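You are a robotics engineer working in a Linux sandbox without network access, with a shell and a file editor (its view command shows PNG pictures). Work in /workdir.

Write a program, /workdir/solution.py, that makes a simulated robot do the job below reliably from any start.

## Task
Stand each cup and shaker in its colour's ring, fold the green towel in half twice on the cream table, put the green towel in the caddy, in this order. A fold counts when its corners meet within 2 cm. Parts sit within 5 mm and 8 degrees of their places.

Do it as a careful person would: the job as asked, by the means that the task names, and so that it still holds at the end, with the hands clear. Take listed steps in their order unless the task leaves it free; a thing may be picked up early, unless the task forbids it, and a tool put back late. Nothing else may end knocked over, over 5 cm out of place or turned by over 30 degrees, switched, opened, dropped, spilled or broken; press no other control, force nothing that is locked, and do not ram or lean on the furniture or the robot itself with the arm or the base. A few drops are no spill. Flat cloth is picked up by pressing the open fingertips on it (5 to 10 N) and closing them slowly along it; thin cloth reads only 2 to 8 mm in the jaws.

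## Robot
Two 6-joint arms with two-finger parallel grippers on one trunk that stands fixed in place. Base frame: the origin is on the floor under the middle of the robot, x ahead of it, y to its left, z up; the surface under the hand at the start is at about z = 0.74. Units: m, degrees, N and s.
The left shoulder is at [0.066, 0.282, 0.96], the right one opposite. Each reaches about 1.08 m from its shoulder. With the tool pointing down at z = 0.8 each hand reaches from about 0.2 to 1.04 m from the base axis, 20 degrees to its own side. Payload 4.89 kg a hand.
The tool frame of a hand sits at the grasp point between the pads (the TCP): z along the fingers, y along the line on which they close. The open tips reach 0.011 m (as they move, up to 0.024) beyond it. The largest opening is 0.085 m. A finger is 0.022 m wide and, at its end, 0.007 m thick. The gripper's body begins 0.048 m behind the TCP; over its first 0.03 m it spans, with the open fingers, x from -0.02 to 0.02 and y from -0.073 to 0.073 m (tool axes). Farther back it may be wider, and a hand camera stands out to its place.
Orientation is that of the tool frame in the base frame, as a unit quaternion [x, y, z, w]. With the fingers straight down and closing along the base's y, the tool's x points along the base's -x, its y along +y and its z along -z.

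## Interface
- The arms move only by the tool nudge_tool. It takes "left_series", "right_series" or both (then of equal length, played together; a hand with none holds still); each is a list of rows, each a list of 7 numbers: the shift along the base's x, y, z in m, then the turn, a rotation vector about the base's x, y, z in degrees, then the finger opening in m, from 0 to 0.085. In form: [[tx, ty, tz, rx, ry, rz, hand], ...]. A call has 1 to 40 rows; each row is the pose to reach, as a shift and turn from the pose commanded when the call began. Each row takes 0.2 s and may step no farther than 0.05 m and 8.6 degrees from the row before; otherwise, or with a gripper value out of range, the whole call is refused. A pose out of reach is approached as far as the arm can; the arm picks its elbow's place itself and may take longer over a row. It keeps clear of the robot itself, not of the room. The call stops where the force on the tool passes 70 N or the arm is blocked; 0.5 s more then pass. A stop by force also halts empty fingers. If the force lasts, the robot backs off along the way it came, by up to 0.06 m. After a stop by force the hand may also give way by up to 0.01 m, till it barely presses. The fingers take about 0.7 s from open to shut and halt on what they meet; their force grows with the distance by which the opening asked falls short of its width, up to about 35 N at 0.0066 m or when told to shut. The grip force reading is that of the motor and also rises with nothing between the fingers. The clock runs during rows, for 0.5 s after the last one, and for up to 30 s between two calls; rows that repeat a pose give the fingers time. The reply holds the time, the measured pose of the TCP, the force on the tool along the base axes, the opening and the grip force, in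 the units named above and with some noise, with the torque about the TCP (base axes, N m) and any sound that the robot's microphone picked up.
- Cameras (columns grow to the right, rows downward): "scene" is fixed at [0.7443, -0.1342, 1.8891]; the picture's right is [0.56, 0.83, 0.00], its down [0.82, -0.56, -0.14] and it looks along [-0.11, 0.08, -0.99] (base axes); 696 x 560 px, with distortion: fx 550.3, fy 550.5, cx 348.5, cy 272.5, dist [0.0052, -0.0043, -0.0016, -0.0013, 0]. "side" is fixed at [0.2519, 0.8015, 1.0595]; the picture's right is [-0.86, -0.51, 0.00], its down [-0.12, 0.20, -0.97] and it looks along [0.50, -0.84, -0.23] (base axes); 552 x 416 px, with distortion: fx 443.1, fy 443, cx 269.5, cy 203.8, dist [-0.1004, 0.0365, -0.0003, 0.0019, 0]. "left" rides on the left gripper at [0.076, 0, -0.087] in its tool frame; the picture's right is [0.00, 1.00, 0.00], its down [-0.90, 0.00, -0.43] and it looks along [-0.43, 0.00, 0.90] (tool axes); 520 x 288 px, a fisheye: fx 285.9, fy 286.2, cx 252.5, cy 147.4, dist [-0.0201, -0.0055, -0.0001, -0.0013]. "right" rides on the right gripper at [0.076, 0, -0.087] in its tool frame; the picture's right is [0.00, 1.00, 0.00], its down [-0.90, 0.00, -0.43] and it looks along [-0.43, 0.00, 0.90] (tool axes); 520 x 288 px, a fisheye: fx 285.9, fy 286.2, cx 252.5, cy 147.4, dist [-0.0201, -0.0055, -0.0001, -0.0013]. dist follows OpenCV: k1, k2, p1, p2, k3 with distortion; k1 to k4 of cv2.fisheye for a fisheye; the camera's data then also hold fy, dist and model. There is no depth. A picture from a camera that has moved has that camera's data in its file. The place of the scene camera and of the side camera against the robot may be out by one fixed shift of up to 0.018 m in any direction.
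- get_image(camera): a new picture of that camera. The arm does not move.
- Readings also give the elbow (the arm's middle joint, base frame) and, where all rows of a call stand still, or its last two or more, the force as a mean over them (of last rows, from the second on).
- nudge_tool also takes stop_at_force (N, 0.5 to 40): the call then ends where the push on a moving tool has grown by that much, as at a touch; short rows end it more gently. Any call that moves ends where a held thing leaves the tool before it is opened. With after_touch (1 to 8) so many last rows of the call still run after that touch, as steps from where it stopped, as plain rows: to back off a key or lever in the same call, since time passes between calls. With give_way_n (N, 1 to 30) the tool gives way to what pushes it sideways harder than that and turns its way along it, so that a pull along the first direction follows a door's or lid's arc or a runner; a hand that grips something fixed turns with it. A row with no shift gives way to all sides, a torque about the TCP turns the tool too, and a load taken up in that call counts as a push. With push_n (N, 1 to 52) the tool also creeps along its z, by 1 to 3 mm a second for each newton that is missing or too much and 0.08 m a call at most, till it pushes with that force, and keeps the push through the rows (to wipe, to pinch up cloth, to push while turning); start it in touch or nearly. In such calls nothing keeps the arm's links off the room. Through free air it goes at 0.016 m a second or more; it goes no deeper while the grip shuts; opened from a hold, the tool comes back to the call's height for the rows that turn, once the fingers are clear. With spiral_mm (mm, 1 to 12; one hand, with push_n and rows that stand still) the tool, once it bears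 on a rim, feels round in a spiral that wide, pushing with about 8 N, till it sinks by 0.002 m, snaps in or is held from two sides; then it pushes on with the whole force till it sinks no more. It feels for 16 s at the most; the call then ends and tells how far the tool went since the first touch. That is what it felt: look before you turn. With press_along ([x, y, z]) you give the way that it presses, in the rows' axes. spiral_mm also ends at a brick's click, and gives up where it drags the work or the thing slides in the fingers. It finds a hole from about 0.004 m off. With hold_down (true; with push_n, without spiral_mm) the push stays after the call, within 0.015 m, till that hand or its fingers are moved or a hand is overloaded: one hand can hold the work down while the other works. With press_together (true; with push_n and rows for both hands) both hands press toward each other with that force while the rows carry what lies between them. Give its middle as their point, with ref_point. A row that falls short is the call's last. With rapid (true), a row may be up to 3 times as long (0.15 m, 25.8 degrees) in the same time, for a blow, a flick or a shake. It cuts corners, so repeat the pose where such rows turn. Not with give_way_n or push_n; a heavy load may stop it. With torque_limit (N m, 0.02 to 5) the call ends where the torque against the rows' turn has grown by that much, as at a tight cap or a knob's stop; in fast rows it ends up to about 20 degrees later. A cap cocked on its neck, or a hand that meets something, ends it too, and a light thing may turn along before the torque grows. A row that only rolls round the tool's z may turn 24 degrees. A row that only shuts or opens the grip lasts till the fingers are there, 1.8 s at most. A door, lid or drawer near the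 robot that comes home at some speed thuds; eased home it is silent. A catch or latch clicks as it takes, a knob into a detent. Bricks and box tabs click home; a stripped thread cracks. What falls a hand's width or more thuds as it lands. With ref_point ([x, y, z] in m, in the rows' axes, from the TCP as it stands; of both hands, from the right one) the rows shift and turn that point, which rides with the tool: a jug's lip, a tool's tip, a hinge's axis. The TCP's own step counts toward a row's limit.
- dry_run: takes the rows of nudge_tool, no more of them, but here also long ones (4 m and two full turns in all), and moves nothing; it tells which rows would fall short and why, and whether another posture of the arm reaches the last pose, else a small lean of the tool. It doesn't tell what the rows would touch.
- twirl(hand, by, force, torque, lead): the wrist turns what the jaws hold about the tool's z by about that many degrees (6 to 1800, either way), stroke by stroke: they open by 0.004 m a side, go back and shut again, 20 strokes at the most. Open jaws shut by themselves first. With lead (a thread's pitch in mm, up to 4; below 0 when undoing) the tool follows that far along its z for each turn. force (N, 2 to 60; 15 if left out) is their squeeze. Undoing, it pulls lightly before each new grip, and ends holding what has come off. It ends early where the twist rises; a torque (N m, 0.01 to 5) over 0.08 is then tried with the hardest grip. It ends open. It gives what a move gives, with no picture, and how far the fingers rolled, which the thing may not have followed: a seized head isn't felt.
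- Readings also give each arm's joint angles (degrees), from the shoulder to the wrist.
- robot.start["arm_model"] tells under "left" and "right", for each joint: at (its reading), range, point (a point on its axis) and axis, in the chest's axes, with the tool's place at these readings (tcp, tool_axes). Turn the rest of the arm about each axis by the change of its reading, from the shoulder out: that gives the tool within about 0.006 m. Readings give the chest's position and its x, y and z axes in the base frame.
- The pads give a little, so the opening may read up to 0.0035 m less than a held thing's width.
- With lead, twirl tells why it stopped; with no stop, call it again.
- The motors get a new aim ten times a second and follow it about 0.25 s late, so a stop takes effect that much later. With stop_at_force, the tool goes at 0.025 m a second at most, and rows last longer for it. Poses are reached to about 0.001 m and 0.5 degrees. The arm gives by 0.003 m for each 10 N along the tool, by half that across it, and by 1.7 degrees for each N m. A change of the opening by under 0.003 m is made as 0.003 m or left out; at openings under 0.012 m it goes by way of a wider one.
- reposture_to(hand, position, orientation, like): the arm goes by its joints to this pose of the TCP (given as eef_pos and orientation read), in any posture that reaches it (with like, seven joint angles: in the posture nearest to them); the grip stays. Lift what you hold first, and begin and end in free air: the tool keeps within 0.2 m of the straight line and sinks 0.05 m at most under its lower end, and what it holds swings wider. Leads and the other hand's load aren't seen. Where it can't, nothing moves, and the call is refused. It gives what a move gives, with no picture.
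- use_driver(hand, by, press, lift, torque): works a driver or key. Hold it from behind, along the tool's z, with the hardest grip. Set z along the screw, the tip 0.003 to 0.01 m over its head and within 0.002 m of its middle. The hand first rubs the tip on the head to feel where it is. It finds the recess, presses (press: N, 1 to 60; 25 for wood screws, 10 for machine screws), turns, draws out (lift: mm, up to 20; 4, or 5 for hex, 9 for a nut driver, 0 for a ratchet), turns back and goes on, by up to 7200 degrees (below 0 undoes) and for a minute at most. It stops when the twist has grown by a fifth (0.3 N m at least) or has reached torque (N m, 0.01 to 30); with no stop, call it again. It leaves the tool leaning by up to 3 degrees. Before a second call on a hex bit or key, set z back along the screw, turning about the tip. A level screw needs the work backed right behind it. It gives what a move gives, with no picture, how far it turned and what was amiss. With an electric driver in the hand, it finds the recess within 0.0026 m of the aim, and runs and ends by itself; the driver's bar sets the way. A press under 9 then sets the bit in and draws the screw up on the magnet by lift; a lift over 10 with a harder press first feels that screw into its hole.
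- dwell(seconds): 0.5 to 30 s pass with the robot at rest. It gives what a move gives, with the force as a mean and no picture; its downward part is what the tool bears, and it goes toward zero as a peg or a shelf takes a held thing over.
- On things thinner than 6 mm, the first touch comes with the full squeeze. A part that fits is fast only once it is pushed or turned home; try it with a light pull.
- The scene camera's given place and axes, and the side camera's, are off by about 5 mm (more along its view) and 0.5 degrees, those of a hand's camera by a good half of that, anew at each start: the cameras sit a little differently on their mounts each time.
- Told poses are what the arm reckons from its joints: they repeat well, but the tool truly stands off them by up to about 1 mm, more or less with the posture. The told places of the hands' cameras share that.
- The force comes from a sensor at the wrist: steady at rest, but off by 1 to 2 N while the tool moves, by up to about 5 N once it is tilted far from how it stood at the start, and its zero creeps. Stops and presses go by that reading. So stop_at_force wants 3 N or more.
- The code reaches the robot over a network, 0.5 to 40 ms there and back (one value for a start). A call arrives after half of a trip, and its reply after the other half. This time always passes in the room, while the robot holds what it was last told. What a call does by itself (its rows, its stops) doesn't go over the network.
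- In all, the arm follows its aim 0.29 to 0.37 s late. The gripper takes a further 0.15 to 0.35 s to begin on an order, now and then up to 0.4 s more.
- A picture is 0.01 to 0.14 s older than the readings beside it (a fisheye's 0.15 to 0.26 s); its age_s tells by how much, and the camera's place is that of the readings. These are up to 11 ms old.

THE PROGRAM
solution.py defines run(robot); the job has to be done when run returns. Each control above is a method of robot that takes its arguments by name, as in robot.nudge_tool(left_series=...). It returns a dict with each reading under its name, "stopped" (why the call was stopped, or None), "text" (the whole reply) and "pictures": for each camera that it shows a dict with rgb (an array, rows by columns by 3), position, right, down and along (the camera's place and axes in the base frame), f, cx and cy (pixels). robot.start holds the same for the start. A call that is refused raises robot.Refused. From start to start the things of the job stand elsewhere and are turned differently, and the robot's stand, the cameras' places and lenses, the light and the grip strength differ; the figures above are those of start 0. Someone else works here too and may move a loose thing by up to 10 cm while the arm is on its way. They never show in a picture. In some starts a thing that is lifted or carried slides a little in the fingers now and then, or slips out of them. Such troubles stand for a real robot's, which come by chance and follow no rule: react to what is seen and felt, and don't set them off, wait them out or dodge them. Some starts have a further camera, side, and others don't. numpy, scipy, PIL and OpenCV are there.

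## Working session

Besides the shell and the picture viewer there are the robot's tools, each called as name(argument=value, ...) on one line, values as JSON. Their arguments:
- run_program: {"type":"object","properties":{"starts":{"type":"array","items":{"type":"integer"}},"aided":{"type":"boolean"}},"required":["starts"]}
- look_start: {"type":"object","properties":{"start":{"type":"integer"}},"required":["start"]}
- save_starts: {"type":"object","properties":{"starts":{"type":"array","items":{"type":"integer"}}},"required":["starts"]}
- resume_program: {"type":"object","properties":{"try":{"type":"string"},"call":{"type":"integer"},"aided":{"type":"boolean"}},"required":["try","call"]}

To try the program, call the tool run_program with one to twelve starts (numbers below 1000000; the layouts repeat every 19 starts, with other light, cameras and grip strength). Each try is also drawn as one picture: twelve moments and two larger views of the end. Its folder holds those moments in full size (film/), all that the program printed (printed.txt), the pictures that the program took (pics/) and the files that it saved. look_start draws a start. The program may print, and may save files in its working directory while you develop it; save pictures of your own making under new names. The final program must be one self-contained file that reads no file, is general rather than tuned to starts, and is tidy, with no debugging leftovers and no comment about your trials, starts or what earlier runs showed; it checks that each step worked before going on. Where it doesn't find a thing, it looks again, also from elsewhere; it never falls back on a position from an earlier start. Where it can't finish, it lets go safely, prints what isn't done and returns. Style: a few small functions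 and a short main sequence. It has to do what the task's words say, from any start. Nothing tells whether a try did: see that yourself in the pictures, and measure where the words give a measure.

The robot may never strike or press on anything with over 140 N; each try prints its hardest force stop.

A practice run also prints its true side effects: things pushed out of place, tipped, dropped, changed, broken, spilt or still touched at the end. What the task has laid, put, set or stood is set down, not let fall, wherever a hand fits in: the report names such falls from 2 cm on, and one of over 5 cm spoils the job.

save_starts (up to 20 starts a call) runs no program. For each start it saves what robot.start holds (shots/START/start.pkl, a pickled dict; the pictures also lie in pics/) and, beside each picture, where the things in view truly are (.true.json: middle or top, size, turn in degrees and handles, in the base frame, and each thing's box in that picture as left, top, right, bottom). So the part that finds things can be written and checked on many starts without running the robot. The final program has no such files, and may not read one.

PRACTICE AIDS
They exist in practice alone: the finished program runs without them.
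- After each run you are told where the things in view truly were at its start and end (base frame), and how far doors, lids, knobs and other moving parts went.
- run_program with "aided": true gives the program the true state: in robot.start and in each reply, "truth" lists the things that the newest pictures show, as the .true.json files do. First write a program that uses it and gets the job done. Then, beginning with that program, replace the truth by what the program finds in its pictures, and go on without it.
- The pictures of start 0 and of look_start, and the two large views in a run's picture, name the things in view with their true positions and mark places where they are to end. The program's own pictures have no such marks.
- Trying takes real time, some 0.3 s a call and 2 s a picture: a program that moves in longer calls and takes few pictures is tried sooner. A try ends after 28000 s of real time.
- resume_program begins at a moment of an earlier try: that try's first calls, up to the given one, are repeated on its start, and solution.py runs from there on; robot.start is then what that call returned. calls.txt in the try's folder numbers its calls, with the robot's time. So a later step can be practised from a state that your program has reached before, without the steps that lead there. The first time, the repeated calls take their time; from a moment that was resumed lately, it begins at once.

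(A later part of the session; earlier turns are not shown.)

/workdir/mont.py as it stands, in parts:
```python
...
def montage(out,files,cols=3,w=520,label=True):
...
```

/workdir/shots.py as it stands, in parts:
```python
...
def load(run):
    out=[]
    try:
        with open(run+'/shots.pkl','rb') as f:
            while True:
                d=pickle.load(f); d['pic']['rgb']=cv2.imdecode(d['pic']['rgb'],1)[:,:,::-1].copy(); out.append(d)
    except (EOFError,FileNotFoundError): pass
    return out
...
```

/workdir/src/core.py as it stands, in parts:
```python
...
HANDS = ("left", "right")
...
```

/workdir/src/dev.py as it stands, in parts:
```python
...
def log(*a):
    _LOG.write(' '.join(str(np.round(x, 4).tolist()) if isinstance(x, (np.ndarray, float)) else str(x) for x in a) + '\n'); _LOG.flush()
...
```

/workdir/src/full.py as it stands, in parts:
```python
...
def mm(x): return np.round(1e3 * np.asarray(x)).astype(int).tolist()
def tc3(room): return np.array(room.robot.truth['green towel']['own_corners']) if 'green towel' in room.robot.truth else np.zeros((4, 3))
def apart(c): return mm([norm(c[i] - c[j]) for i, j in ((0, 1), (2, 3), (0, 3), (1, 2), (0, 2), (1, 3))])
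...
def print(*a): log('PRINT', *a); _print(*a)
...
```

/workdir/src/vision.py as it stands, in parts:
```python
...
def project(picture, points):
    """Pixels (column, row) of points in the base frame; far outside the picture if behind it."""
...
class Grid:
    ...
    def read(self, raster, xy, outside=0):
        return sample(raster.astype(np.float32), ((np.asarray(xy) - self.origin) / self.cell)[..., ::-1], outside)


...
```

View /workdir/v/o.png

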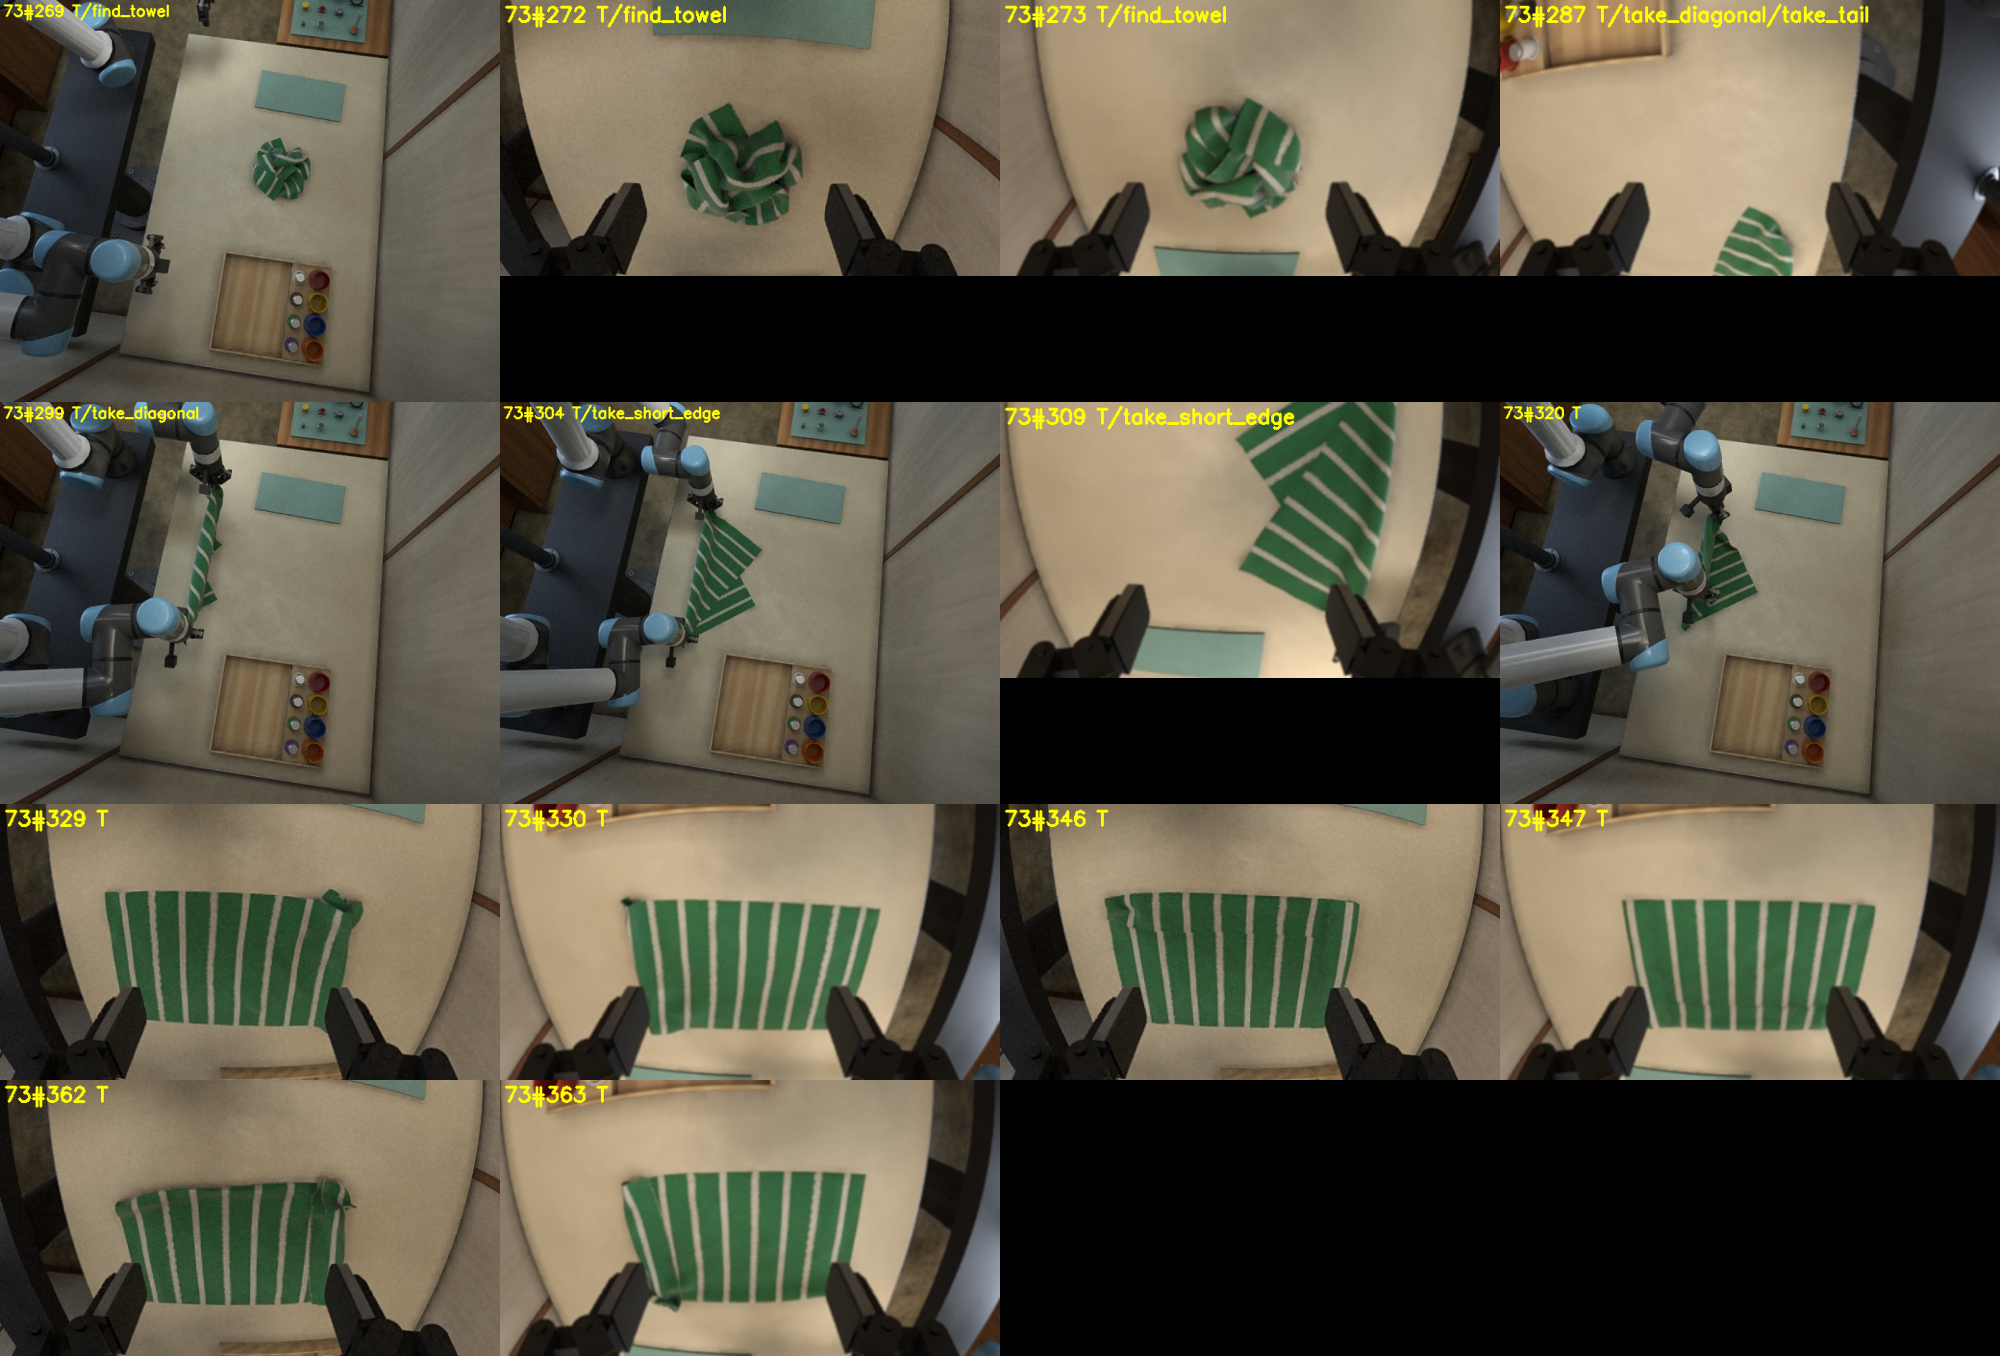

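```bash
cd /workdir && for s in 57 67 71 75; do echo == $s; grep -E ' pic (left|right) T ' runs/028_start$s/log.txt | cut -c1-150 | awk 'NR%2==0'; done
```

```text
== 57
#326 pic right T [[0.785, -0.153, 0.747], [0.389, -0.136, 0.741], [0.44, 0.183, 0.741], [0.839, 0.149, 0.741]] 0.85
#343 pic right T [[0.394, -0.132, 0.745], [0.765, -0.169, 0.743], [0.753, 0.163, 0.743], [0.43, 0.205, 0.741]] 0.85
#359 pic right T [[0.761, -0.171, 0.743], [0.387, -0.171, 0.741], [0.388, 0.165, 0.741], [0.759, 0.162, 0.743]] 0.91
#472 pic right T [[0.807, -0.168, 0.741], [0.785, 0.142, 0.741], [0.81, -0.164, 0.741], [0.514, -0.204, 0.741]] 0.47
#489 pic right T [[0.571, -0.121, 0.743], [0.785, 0.235, 0.741], [0.684, 0.097, 0.744], [0.783, -0.203, 0.741]] 0.4
#506 pic right T [[0.764, -0.226, 0.754], [0.736, 0.195, 0.742], [0.589, 0.25, 0.748], [0.544, -0.213, 0.761]] 0.67
#523 pic right T [[0.592, -0.263, 0.75], [0.557, 0.205, 0.741], [0.761, 0.221, 0.749], [0.76, -0.229, 0.77]] 0.76
#539 pic right T [[0.75, -0.232, 0.747], [0.757, 0.229, 0.743], [0.546, 0.236, 0.745], [0.56, -0.236, 0.755]] 0.81
#604 pic right T [[0.415, -0.225, 0.755], [0.812, -0.123, 0.743], [0.83, 0.166, 0.746], [0.389, 0.08, 0.759]] 0.91
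#620 pic right T [[0.763, -0.174, 0.748], [0.415, -0.103, 0.741], [0.425, 0.21, 0.741], [0.744, 0.137, 0.763]] 0.85
#636 pic right T [[0.413, -0.211, 0.742], [0.765, -0.153, 0.742], [0.761, 0.161, 0.742], [0.397, 0.114, 0.76]] 0.87
#652 pic right T [[0.76, -0.167, 0.747], [0.407, -0.141, 0.741], [0.388, 0.175, 0.742], [0.77, 0.161, 0.759]] 0.89
#669 pic right T [[0.405, -0.205, 0.743], [0.762, -0.156, 0.742], [0.758, 0.159, 0.742], [0.395, 0.121, 0.76]] 0.87
#752 pic right T [[0.418, -0.21, 0.744], [0.812, -0.113, 0.743], [0.82, 0.156, 0.753], [0.405, 0.119, 0.76]] 0.8
== 67
#365 pic right T [[0.79, -0.106, 0.741], [0.387, -0.135, 0.741], [0.373, 0.201, 0.741], [0.827, 0.174, 0.741]] 0.9
#382 pic right T [[0.393, -0.127, 0.748], [0.767, -0.125, 0.743], [0.756, 0.211, 0.747], [0.386, 0.204, 0.745]] 0.89
#530 pic right T [[0.391, -0.128, 0.747], [0.802, -0.045, 0.743], [0.839, 0.171, 0.741], [0.422, 0.17, 0.755]] 0.73
#547 pic right T [[0.753, -0.118, 0.748], [0.429, -0.091, 0.763], [0.411, 0.225, 0.741], [0.752, 0.196, 0.756]] 0.81
#563 pic right T [[0.416, -0.162, 0.746], [0.762, -0.109, 0.765], [0.753, 0.206, 0.746], [0.4, 0.157, 0.754]] 0.86
#579 pic right T [[0.758, -0.127, 0.746], [0.43, -0.091, 0.762], [0.414, 0.225, 0.741], [0.757, 0.19, 0.755]] 0.86
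#595 pic right T [[0.415, -0.163, 0.746], [0.762, -0.11, 0.765], [0.752, 0.204, 0.747], [0.4, 0.159, 0.753]] 0.87
#686 pic right T [[0.39, -0.15, 0.746], [0.801, -0.081, 0.745], [0.821, 0.191, 0.768], [0.379, 0.171, 0.754]] 0.92
#702 pic right T [[0.764, -0.119, 0.744], [0.419, -0.063, 0.757], [0.423, 0.255, 0.741], [0.752, 0.204, 0.755]] 0.85
#719 pic right T [[0.409, -0.16, 0.746], [0.761, -0.108, 0.758], [0.759, 0.209, 0.742], [0.393, 0.169, 0.752]] 0.87
#735 pic right T [[0.762, -0.124, 0.747], [0.408, -0.098, 0.756], [0.39, 0.22, 0.741], [0.764, 0.206, 0.754]] 0.89
#751 pic right T [[0.404, -0.153, 0.745], [0.76, -0.11, 0.758], [0.76, 0.209, 0.742], [0.393, 0.177, 0.752]] 0.88
== 71
#319 pic right T [[0.779, -0.145, 0.741], [0.385, -0.136, 0.741], [0.434, -0.015, 0.744], [0.819, 0.151, 0.741]] 0.56
#383 pic right T [[0.864, -0.164, 0.741], [0.452, -0.174, 0.756], [0.381, 0.137, 0.741], [0.783, 0.131, 0.741]] 0.82
#400 pic right T [[0.391, -0.194, 0.746], [0.777, -0.173, 0.765], [0.756, 0.144, 0.745], [0.405, 0.122, 0.759]] 0.87
#416 pic right T [[0.754, -0.168, 0.752], [0.401, -0.129, 0.76], [0.412, 0.198, 0.741], [0.762, 0.142, 0.761]] 0.86
#433 pic right T [[0.389, -0.185, 0.746], [0.771, -0.172, 0.762], [0.749, 0.148, 0.751], [0.406, 0.129, 0.759]] 0.89
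#450 pic right T [[0.754, -0.173, 0.753], [0.399, -0.129, 0.759], [0.414, 0.197, 0.741], [0.758, 0.135, 0.761]] 0.86
#542 pic right T [[0.797, -0.173, 0.758], [0.372, -0.094, 0.758], [0.392, 0.216, 0.741], [0.805, 0.122, 0.746]] 0.95
#558 pic right T [[0.429, -0.225, 0.741], [0.762, -0.158, 0.761], [0.761, 0.154, 0.742], [0.41, 0.087, 0.756]] 0.86
#575 pic right T [[0.755, -0.175, 0.747], [0.427, -0.159, 0.761], [0.412, 0.164, 0.741], [0.767, 0.136, 0.757]] 0.85
#591 pic right T [[0.419, -0.22, 0.742], [0.765, -0.168, 0.762], [0.761, 0.15, 0.742], [0.409, 0.094, 0.756]] 0.87
#608 pic right T [[0.753, -0.174, 0.749], [0.404, -0.135, 0.761], [0.411, 0.187, 0.741], [0.762, 0.139, 0.758]] 0.86
#674 pic right T [[0.803, -0.166, 0.759], [0.458, -0.198, 0.76], [0.449, 0.111, 0.743], [0.8, 0.115, 0.744]] 0.8
== 75
#360 pic right T [[0.836, 0.09, 0.758], [0.41, -0.045, 0.745], [0.385, -0.206, 0.741], [0.846, -0.183, 0.742]] 0.71
#376 pic right T [[0.398, -0.013, 0.741], [0.77, -0.014, 0.749], [0.749, -0.18, 0.743], [0.406, -0.19, 0.741]] 0.64
#393 pic right T [[0.75, -0.008, 0.744], [0.389, 0.076, 0.743], [0.397, -0.187, 0.741], [0.768, -0.183, 0.742]] 0.71
#410 pic right T [[0.424, -0.046, 0.741], [0.752, 0.061, 0.757], [0.751, -0.201, 0.743], [0.392, -0.192, 0.741]] 0.65
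#427 pic right T [[0.764, -0.012, 0.742], [0.415, 0.105, 0.747], [0.402, -0.148, 0.742], [0.768, -0.172, 0.742]] 0.69
#495 pic right T [[0.399, 0.122, 0.741], [0.802, 0.111, 0.741], [0.812, -0.199, 0.741], [0.388, -0.212, 0.741]] 0.85
#511 pic right T [[0.763, 0.109, 0.744], [0.391, 0.116, 0.741], [0.39, -0.216, 0.741], [0.763, -0.222, 0.743]] 0.89
#625 pic right T [[0.389, -0.251, 0.741], [0.843, -0.2, 0.741], [0.82, 0.122, 0.746], [0.387, 0.067, 0.756]] 0.93
#641 pic right T [[0.752, -0.221, 0.75], [0.39, -0.195, 0.743], [0.41, 0.138, 0.743], [0.761, 0.095, 0.758]] 0.86
#657 pic right T [[0.394, -0.237, 0.744], [0.761, -0.223, 0.745], [0.761, 0.109, 0.743], [0.409, 0.081, 0.757]] 0.88
#673 pic right T [[0.75, -0.216, 0.754], [0.387, -0.186, 0.741], [0.411, 0.146, 0.741], [0.761, 0.097, 0.758]] 0.87
#689 pic right T [[0.392, -0.233, 0.744], [0.764, -0.223, 0.744], [0.763, 0.11, 0.743], [0.41, 0.085, 0.757]] 0.89
```

```bash
cd /workdir && cat > crop.py <<'E'
# crop.py half "s:n:corner ..." -> raw hand camera crops around a true corner
import sys; from tw import *
def proj(p,pic): return project(pic,np.array(p)) 
ims=[]
half=int(sys.argv[1]); run0=sys.argv[2]
for spec in sys.argv[3:]:
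    s,n,k=map(int,spec.split(':'))
    D=load(f'runs/{run0}_start{s}')
    for d in D:
        if n-1<=d['n']<=n and d['cam'] in HANDS:
            t=[x for x in d['truth'] if 'own_corners' in x]
            if not t: continue
            uv=np.ravel(project(d['pic'],np.array(t[0]['own_corners'][k])[None]))[:2]
            im=cv2.getRectSubPix(d['pic']['rgb'][:,:,::-1].copy(),(2*half,2*half),tuple(map(float,uv)))
            im=cv2.resize(im,(320,320),interpolation=cv2.INTER_CUBIC); cv2.circle(im,(160,160),3,(0,0,255),1)
            cv2.putText(im,f"{spec} {d['cam'][0]}",(4,18),0,0.55,(255,0,0),2); ims.append(im)
montage('v/o.png',ims,6,320)
E
grep -n "^def project" -A14 src/vision.py; python3 crop.py 40 028 67:547:1 67:563:1 67:579:1 67:547:3 67:563:3 67:751:3 71:400:1 71:416:1 71:416:3 75:657:3 75:673:3 57:636:3
```

```text
5:def project(picture, points):
6-    """Pixels (column, row) of points in the base frame; far outside the picture if behind it."""
7-    d = np.asarray(points, float) - picture["position"]
8-    x, y, z = (d @ np.asarray(picture[axis], float) for axis in ("right", "down", "along"))
9-    k = [*picture.get("dist", ()), 0, 0, 0, 0, 0]
10-    if picture.get("model") == "fisheye":
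11-        r = np.maximum(np.hypot(x, y), 1e-9)
12-        t = np.arctan2(r, z)
13-        s = t * (1 + t**2 * (k[0] + t**2 * (k[1] + t**2 * (k[2] + t**2 * k[3])))) / r
14-        u, v, seen = x * s, y * s, t < 1.3
15-    else:
16-        x, y = x / np.maximum(z, 1e-6), y / np.maximum(z, 1e-6)
17-        r2 = np.minimum(x * x + y * y, 2.0)
18-        s = 1 + r2 * (k[0] + r2 * (k[1] + r2 * k[4]))
19-        u = x * s + 2 * k[2] * x * y + k[3] * (r2 + 2 * x * x)
```

View /workdir/v/o.png

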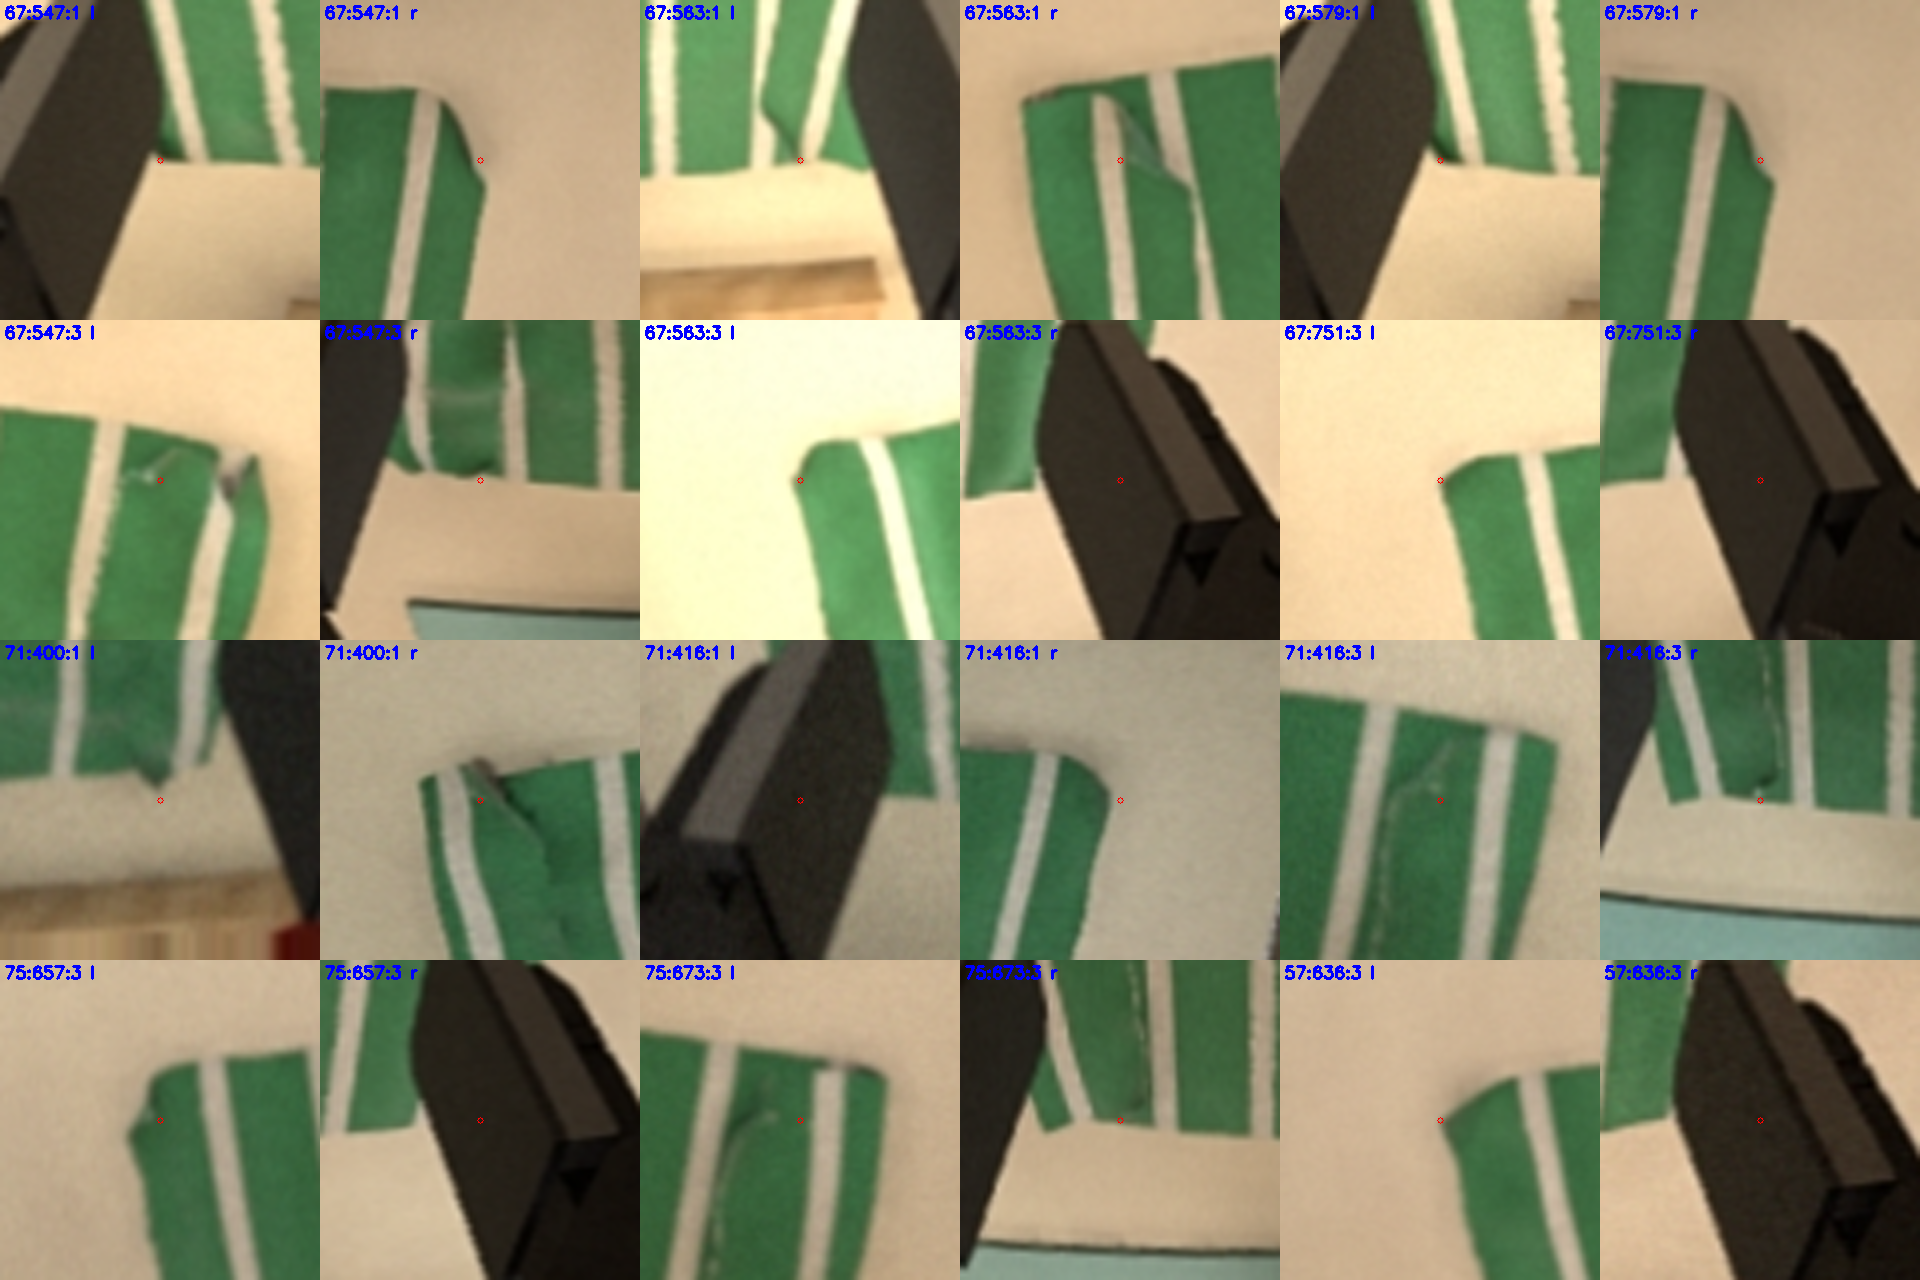

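```bash
cd /workdir && cat > f2.py <<'E'
import sys,re,glob
for g in sys.argv[1:]:
  for run in sorted(glob.glob('runs/'+g)):
    L=open(run+'/log.txt').read().split('\n')
    var=[l for l in L if l.startswith('VAR')]
    for i,l in enumerate(L):
        if l.startswith('==') and re.search(r'/fold\s+1\b|/fold  +1',l):
            ws=[];hang=''
            for m in L[i+1:i+60]:
                if m.startswith('NOTE hang'): hang=m[10:]; break
                if m.startswith('!!'): hang=m; break
                w=re.findall(r'\| (l|r) \[[^\]]*\] F\[([^\]]*)\] w([\d.]+)',m)
                if w: ws.append(' '.join(f"{h}{float(x)*1e3:.1f}/{float(f.split(',')[2]):.0f}" for h,f,x in w))
            print(run[5:],var[0][4:] if var else '',hang); print('      ',' | '.join(ws[2:]))
E
python3 f2.py '028_*'
```

```text
028_start57 (0, 45) 0.0 [0] [[-26, 101, -172], [-43, 109, -158], [-22, 107, -171], [-25, 103, -170]]
       l51.2/2 r51.2/2 | l51.5/7 r51.2/7 | l4.5/5 r1.9/6 | l4.5/-0 r1.9/2 | l4.5/-0 r1.9/1 | l4.5/1 r1.9/3 | l4.5/1 r1.9/3
028_start59 (0, 60) 0.005 [0] [[-65, 110, -149], [-38, 106, -165], [-33, 112, -167], [-23, 116, -165]]
       l51.6/1 r51.2/2 | l51.6/4 r51.6/5 | l51.6/6 r51.6/7 | l5.2/7 r4.0/8 | l5.2/-0 r4.0/0 | l5.2/-0 r4.0/0 | l4.8/2 r4.0/2 | l4.8/2 r4.0/2
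028_start59 (0, 60) 0.005 [0] [[-31, 106, -164], [-48, 111, -145], [-18, 115, -164], [-29, 106, -166]]
       l51.2/2 r51.2/2 | l51.2/4 r51.6/4 | l51.2/5 r51.6/7 | l8.0/9 r5.2/7 | l5.2/-1 r5.2/1 | l4.4/-1 r5.2/0 | l4.4/2 r4.8/2 | l4.4/2 r4.8/2
028_start61 (40, 45) 0.005 [0] [[-2, 121, -168], [74, -4, -205], [-39, 33, -203], [-44, 115, -161]]
       l51.6/2 r51.1/2 | l51.6/5 r51.6/4 | l51.6/7 r51.6/7 | l3.1/7 r4.1/7 | l2.9/-1 r4.3/1 | l2.9/0 r3.1/0 | l2.9/-0 r3.1/0 | l2.9/-0 r3.1/0
028_start61 (40, 45) 0.005 [0] [[35, 9, -204], [-23, 105, -168], [-32, 113, -159], [-30, 11, -204]]
       l51.6/2 r51.1/0 | l51.6/5 r51.1/3 | l51.6/7 r51.6/7 | l4.8/7 r5.3/6 | l2.4/-0 r5.3/0 | l2.4/-1 r5.3/-0 | l2.4/-0 r4.8/-0 | l2.4/-0 r4.8/-0
028_start61 (40, 45) 0.005 [0] [[-17, 109, -171], [-11, 115, -166], [-35, 120, -151], [-31, 111, -153]]
       l51.1/2 r51.1/1 | l51.1/5 r51.6/5 | l5.3/5 r3.6/5 | l2.4/-0 r3.6/-0 | l2.4/-0 r3.6/-0 | l2.4/-1 r3.6/0 | l2.4/-0 r3.6/0
028_start62 (40, 60) 0.0 [1] [[-49, 115, -150], [-22, 114, -166], [-21, 118, -167], [-9, 115, -166]]
       l51.2/2 r51.2/1 | l51.2/4 r51.5/3 | l51.2/5 r51.5/6 | l7.3/4 r5.3/6 | l5.9/-1 r3.6/0 | l5.9/-1 r3.6/-0 | l5.6/1 r3.6/-0 | l5.6/0 r3.6/-0
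028_start62 (40, 60) 0.0 [1] [[-45, 75, -156], [-46, 81, -146], [-9, 111, -164], [-35, 103, -162]]
       l51.2/1 r51.5/1 | l51.2/5 r51.5/4 | l51.2/7 r51.5/6 | l8.3/10 r6.9/6 | l5.6/0 r5.0/0 | l5.6/-0 r5.0/0 | l5.0/1 r4.3/-0 | l5.0/1 r4.3/-0
028_start64 (0, 45) 0.005 [1] [[-54, 115, -154], [-29, 112, -167], [-28, 112, -172], [4, 113, -164]]
       l51.3/2 r51.3/2 | l51.3/5 r51.6/5 | l51.3/8 r51.6/8 | l3.3/8 r3.9/6 | l3.3/-0 r3.9/-0 | l3.3/-0 r3.9/-0 | l2.7/-1 r3.6/0 | l2.7/-1 r3.6/0
028_start64 (0, 45) 0.005 [1] [[-64, 116, -156], [-34, 1, -201], [28, 41, -205], [-22, 101, -163]]
       l51.3/3 r51.3/2 | l51.6/6 r51.3/5 | l51.6/6 r51.3/7 | l5.1/8 r3.6/7 | l2.4/0 r3.6/1 | l2.4/0 r3.6/0 | l2.4/-0 r3.6/0 | l2.4/-0 r3.6/0
028_start65 (0, 60) 0.005 [1] [[-95, -110, -212], [-45, 98, -151], [-38, 104, -164], [61, -66, -205]]
       l51.3/2 r51.3/0 | l51.3/5 r51.3/3 | l51.3/8 r51.3/4 | l51.3/6 r51.3/6 | l2.3/5 r2.3/7 | l2.3/0 r2.3/-1 | l2.3/-0 r2.3/-0 | l2.3/-1 r2.3/-3 | l2.3/-1 r2.3/-3
028_start65 (0, 60) 0.005 [1] [[-44, 115, -152], [-58, -16, -205], [22, 8, -205], [-27, 101, -158]]
       l51.3/2 r51.3/0 | l51.7/4 r51.3/4 | l51.7/7 r51.3/6 | l2.3/7 r2.7/6 | l2.3/-0 r2.7/-1 | l2.3/-0 r2.7/-1 | l2.3/-1 r2.3/-3 | l2.3/-1 r2.3/-3
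028_start67 (40, 45) 0.0 [2] [[-53, 111, -154], [-35, 112, -169], [-29, 118, -171], [4, 116, -167]]
       l51.2/1 r51.2/1 | l51.5/5 r51.5/3 | l51.5/7 r51.5/6 | l2.9/7 r2.6/6 | l2.9/-0 r2.6/-0 | l2.9/-0 r2.6/-0 | l2.6/2 r1.9/-1 | l2.6/2 r1.9/-1
028_start69 (40, 60) 0.005 [2] [[-65, 118, -148], [-83, -63, -250], [-70, -73, -259], [-26, 107, -162]]
       l51.1/0 r51.1/-1 | l51.1/3 r51.7/2 | l51.1/6 r51.7/5 | l2.3/6 r3.2/5 | l2.3/-2 r3.2/-1 | l2.3/-1 r3.2/-2 | l2.3/1 r3.2/-3 | l2.3/1 r3.2/-3
028_start69 (40, 60) 0.005 [2] [[-15, 119, -163], [-38, 113, -167], [-44, 118, -165], [-58, 115, -130]]
       l51.1/0 r51.1/-2 | l51.7/4 r51.7/3 | l51.7/6 r51.7/5 | l6.5/8 r4.3/5 | l2.9/-2 r4.3/-2 | l2.9/-2 r4.3/-2 | l2.9/1 r4.3/-2 | l2.9/1 r4.3/-2
028_start70 (0, 45) 0.005 [2] [[-32, 100, -173], [-28, 103, -168], [-48, 105, -158], [-44, 91, -162]]
       l51.5/2 r51.2/1 | l51.5/4 r51.5/4 | l51.5/6 r51.5/7 | l3.9/6 r5.6/7 | l3.9/-0 r5.3/-1 | l3.9/-0 r5.3/-0 | l3.6/-0 r4.8/-1 | l3.6/-0 r4.8/-2
028_start75 (40, 60) 0.005 [3] [[-2, 59, -205], [-27, 106, -164], [-42, 115, -148], [-49, -29, -205]]
       l51.2/2 r51.2/2 | l51.2/4 r51.2/5 | l51.5/7 r51.5/7 | l2.3/6 r5.6/8 | l2.3/0 r5.6/0 | l2.3/-1 r5.6/0 | l2.3/-0 r5.3/0 | l2.3/-0 r5.3/-0
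```

```bash
cd /workdir && python3 f2.py '027_*' '026_*' '025_*' | cut -c1-260; cat src/exp13.py src/exp12.py | head -140
```

```text
IDX = {s: i for i, s in enumerate([0, 1, 3, 4, 5, 6, 9, 11, 13, 15, 17, 18])}.get(START, 0)
FOLD_LEANS[1] = (30, 52)[IDX % 2]
FOLD_OPENINGS[1] = (0.046, 0.051)[IDX // 2 % 2]
FORCE = {0: IDX in (4,), 1: IDX in (1, 6, 11)}
class Enough(Exception): pass
def EVEN(room, folds, drawn, sides, spots, verdict):
    u = -across(unit(spots['left'] - spots['right'])); c = tc(room); v = across(u)
    if folds == 0: true = [np.sort((c[np.argsort(-SIDE[h] * c @ v)[:2]] - spots[h]) @ u) for h in HANDS]; was = [np.sort((LAST['c'][np.argsort(-SIDE[h] * LAST['c'] @ v)[:2]] - spots[h]) @ u) for h in HANDS]
    else: true, was = [(c - spots['left']) @ u], [(LAST['c'] - spots['left']) @ u]
    log('RES tent', folds, verdict, 'w', mm([room.width(h) for h in HANDS]), 'drawn', mm(drawn), 'true was', mm(was), 'now', mm(true), 'drawn', mm(abs(np.array(was)) - abs(np.array(true))))
    if FORCE[folds]: FORCE[folds] = False; return False
    return verdict
_look = look_at_towel
def look_at_towel(room, xy, hands=HANDS):
    if room.reply['t'] > 420: raise Enough()
    o = _look(room, xy, hands); LAST['c'] = tc(room); return o
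_shaped = is_shaped
def is_shaped(outline, folds, tolerance, flap=0.0):
    r = _shaped(outline, folds, tolerance, flap); c = tc3(ROOM[0])
    log('STATE', folds, r, 'area %.2f' % (outline.area / np.prod(SIZES[folds])), *map(mm, outline.flaws(*SIZES[folds])), 'true', apart(c) if folds else errs(c[:, :2])[0], 'z', mm(c[:, 2] - 0.741))
    return r or (folds > 0 and max(apart(c)[:2]) < 45)
_turn = turn_abreast
def turn_abreast(room, goal):
    _turn(room, goal)
    if 'doubled' in TAG[0]:
        room.pictures('scene', *HANDS); c = tc3(room); m = (room.at['left'][:3] + room.at['right'][:3]) / 2
        way = bearing(room.at['left'] - room.at['right']) - 90
        log('NOTE hang', [mm(np.append(turned(p[:2] - m[:2], -way), p[2] - m[2])) for p in c])
def BEFORE_RELEASE(room, way):
    room.pictures('scene', *HANDS); c = tc(room); m = (room.at['left'][:2] + room.at['right'][:2]) / 2
    log('NOTE laid', [mm(turned(p - m, -way)) for p in c], np.round(room.at['left'][3:5]), np.round(room.at['right'][3:5]))
trace('lift_by_middle', 'smooth', 'checked', 'let_go_of_towel')
ROOM = []
def run(robot):
    room = Room(Spy(robot)); ROOM.append(room); room.overview(); pickle.dump((room.table, room.white, room.mount), open('room.pkl', 'wb')); locate_caddy(room)
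    log('VAR', FOLD_LEANS, FOLD_OPENINGS, FORCE)
    while room.reply['t'] < 230:
        try:
            TAG[0] = 'T'
            stow(room, fold_again(room, fold_once(room)))
            TAG[0] = 'T end'; look_around(room, room.caddy.world(COMPARTMENT), 0.28, [0, 90]); c = tc3(room); log('STOW', apart(c), mm(c - c.mean(0)))
            return
        except Mishap as e:
            log('MISHAP', e); let_go_of_towel(room)
        except Enough: return
RNG = np.random.default_rng(START + 400)
def pick(*a): return a[RNG.integers(len(a))]
TIP_INSET = (0.036, 0.048)[START % 2]
def near_edge(room):
    c = tc3(room); i, j = min(((0, 3), (1, 2)), key=lambda e: c[list(e), 0].mean())
    return (i, j) if c[i, 1] > c[j, 1] else (j, i)
def marks(room, pinches, folds):
    """for each hand: [(coordinate on minus side, on plus side)] per layer, along the closing direction, in the base frame"""
    t = room.robot.truth['green towel']; own = tc(room); a, b = pinches['left'].xy, pinches['right'].xy; v = unit(a - b); u = -across(v); out = {}
    if 'ids' not in LAST:
        side = (own - (a + b) / 2) @ u > 0
        LAST['ids'] = {h: [sorted(np.argsort(-SIDE[h] * own @ v)[:2], key=lambda k: own[k] @ u)] for h in HANDS} if folds == 0 else \
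            dict(left=[sorted(e, key=lambda k: own[k] @ u) for e in ((0, 3), (1, 2))])
    for h in HANDS:
        if h in LAST['ids']: out[h] = np.array([[own[k] @ u for k in e] for e in LAST['ids'][h]])
        else: c = np.array(t['corners'])[:, :2]; out[h] = np.sort(c[np.argsort(c @ v)[:2]] @ u)[None]
    return out, u
def snap(room, P, folds, t, *cams):
    old = TAG[0]; TAG[0] = 'T ' + t; room.pictures('scene', *cams); TAG[0] = old; return marks(room, P, folds)[0]
def drawn(a, b): return [mm((b[h] - a[h]) * (1, -1)) for h in HANDS]
def trial(room, P0, folds, before):
    w, force, method = pick(0.036, 0.048, 0.06) + 0.008 * folds, pick(5, 10), pick('ol', 'pn'); P = {h: replace(p, opening=w) for h, p in P0.items()}
    press(room, P, force); M = [np.round(np.array(room.reply[h + '_moment'])[:2] @ heading(P[h].yaw), 3).item() for h in HANDS]; F = [round(room.force(h)[2], 1) for h in HANDS]
    ends = np.linspace(w, 0.014, 4)[1:]
    if method == 'ol': gather(room, HANDS, ends)
    else: room.move({h: [opened(room.at[h], x) for x in np.linspace(w, 0.014, 8)[1:]] for h in HANDS}, push_n=force)
    F2 = [round(room.force(h)[2], 1) for h in HANDS]; W = mm([room.width(h) for h in HANDS])
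    shut = snap(room, P0, folds, 'shut', *HANDS)
    gather(room, HANDS, np.linspace(0.014, w, 4)[1:]); room.move({h: [raised(room.at[h], 0.015)] for h in HANDS}, step=0.02)
    after = snap(room, P0, folds, 'open')
    log('RES', folds, w, force, method, 'M', M, 'F', F, F2, W, 'ideal', round(500 * (w - 0.014)), 'drawn', *drawn(before, shut), 'left', *drawn(before, after))
    return after
def halve(room, P, folds):
    LAST.pop('ids', None); first, u = marks(room, P, folds); P0 = dict(P)
    mid = {h: first[h][:, 0].mean() + LONG / 2 if folds == 0 else first[h].mean() for h in HANDS}
    def off(now): return {h: mid[h] + (now[h] - first[h]).mean() - P[h].xy @ u for h in HANDS}
    log('NOTE aim', folds, mm(list(off(first).values())))
    hover(room, P); now = first
    for _ in range(3 - folds): now = trial(room, P, folds, now)
    for stage, (w, end) in enumerate(((0.055 + 0.005 * folds, 0.025), (0.05 + 0.005 * folds, 0.013))):
        e = off(now); P = {h: replace(p, xy=p.xy + np.clip(e[h], -0.015, 0.015) * u, opening=w) for h, p in P.items()}
        press(room, P); gather(room, HANDS, np.append(np.linspace(w, end, 4)[1:], [0] * stage))
        room.move({h: [raised(room.at[h], 0.012)] for h in HANDS}, step=0.02)
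        new = snap(room, P0, folds, 'stage%d' % stage, *HANDS)
        log('RES stage', folds, stage, 'ideal', round(500 * (w - end * (1 - stage))), 'drawn', *drawn(now, new), 'off', mm(list(off(new).values())), 'w', mm([room.width(h) for h in HANDS])); now = new
    if len(holding(room)) < 2: raise Mishap('not caught')
    return lay_doubled(room, folds)
_turn = turn_abreast
def turn_abreast(room, goal):
    _turn(room, goal)
    if 'fold' in TAG[0]:
        t = TAG[0]; TAG[0] = 'T hang'; room.pictures('scene', *HANDS); c = tc3(room); TAG[0] = t; m = (room.at['left'][:3] + room.at['right'][:3]) / 2
        way = bearing(room.at['left'] - room.at['right']) - 90
        log('NOTE hang', [mm(np.append(turned(p[:2] - m[:2], -way), p[2] - m[2])) for p in c])
def BEFORE_RELEASE(room, way):
    t = TAG[0]; TAG[0] = 'T held'; room.pictures('scene'); TAG[0] = t; c = tc(room); m = (room.at['left'][:2] + room.at['right'][:2]) / 2
    log('NOTE laid', [mm(turned(p - m, -way)) for p in c])
def folding(room, o):
    sides = o.sides_at(LONG / 2); along = unit(sides['left'] - sides['right']); TAG[0] = 'T fold1'
    spots = {h: o.onto_stripe(sides[h], -SIDE[h] * along) for h in HANDS}; along = unit(spots['left'] - spots['right'])
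    log('NOTE stripe', *[mm(spots[h] - sides[h]) for h in HANDS])
    o = state(room, halve(room, {h: edge_pinch(spots[h], -SIDE[h] * along) for h in HANDS}, 0), 1)
    if max(apart(tc3(room))[:2]) > 45: return
    c = o.corners(); spots = dict(zip(HANDS, sorted(((c[0] + c[1]) / 2, (c[2] + c[3]) / 2), key=lambda p: -p[1]))); along = unit(spots['left'] - spots['right']); TAG[0] = 'T fold2'
    o = state(room, halve(room, {h: edge_pinch(spots[h] - 0.004 * along * (h == 'left'), -SIDE[h] * along) for h in HANDS}, 1), 2)
    room.park('left'); stow(room, o); TAG[0] = 'T end'; look_around(room, room.caddy.world(COMPARTMENT), 0.28, [0]); c = tc3(room); log('STOW', apart(c), mm(c - c.mean(0)))
def run(robot):
    room = Room(Spy(robot)); room.overview(); pickle.dump((room.table, room.white, room.mount), open('room.pkl', 'wb')); locate_caddy(room)
    spot = None
    while room.reply['t'] < 345:
        try:
            TAG[0] = 'T'
            if spot is None: spot = spread(room); lays = 0
            o = state(room, spot, 0); c = tc3(room)[list(near_edge(room))]; tips = o.near_corners()
            widths = [norm(np.subtract(*o.sides_at(d).values())) for d in (0.1, 0.236, 0.34)]
            log('EDGE', lays, mm([norm(c[0] - c[1]), norm(tips['left'] - tips['right'])]), mm(widths), *[mm(tips[h] - p[:2]) for h, p in zip(HANDS, c)], [round(float(o.squareness(tips[h])), 2) for h in HANDS])
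            if lays and abs(norm(c[0] - c[1]) - SHORT) < 0.008 and c[:, 2].max() < 0.75 and min(widths) > 0.318: return folding(room, o)
            if lays > 2 or norm(tips['left'] - tips['right']) < 0.24: spot = None
            else: spot = turn_over(room, o); lays += 1
            if spot is None and room.reply['t'] > 260: return
        except Mishap as e:
            log('MISHAP', e); spot = None
            if len(holding(room)) == 2: room.grip(['right'], 0.03)
            for h in HANDS:
                if h not in holding(room): room.go(h, opened(over(room.at[h]), 0.06))
            if room.reply['t'] > 260: return
```

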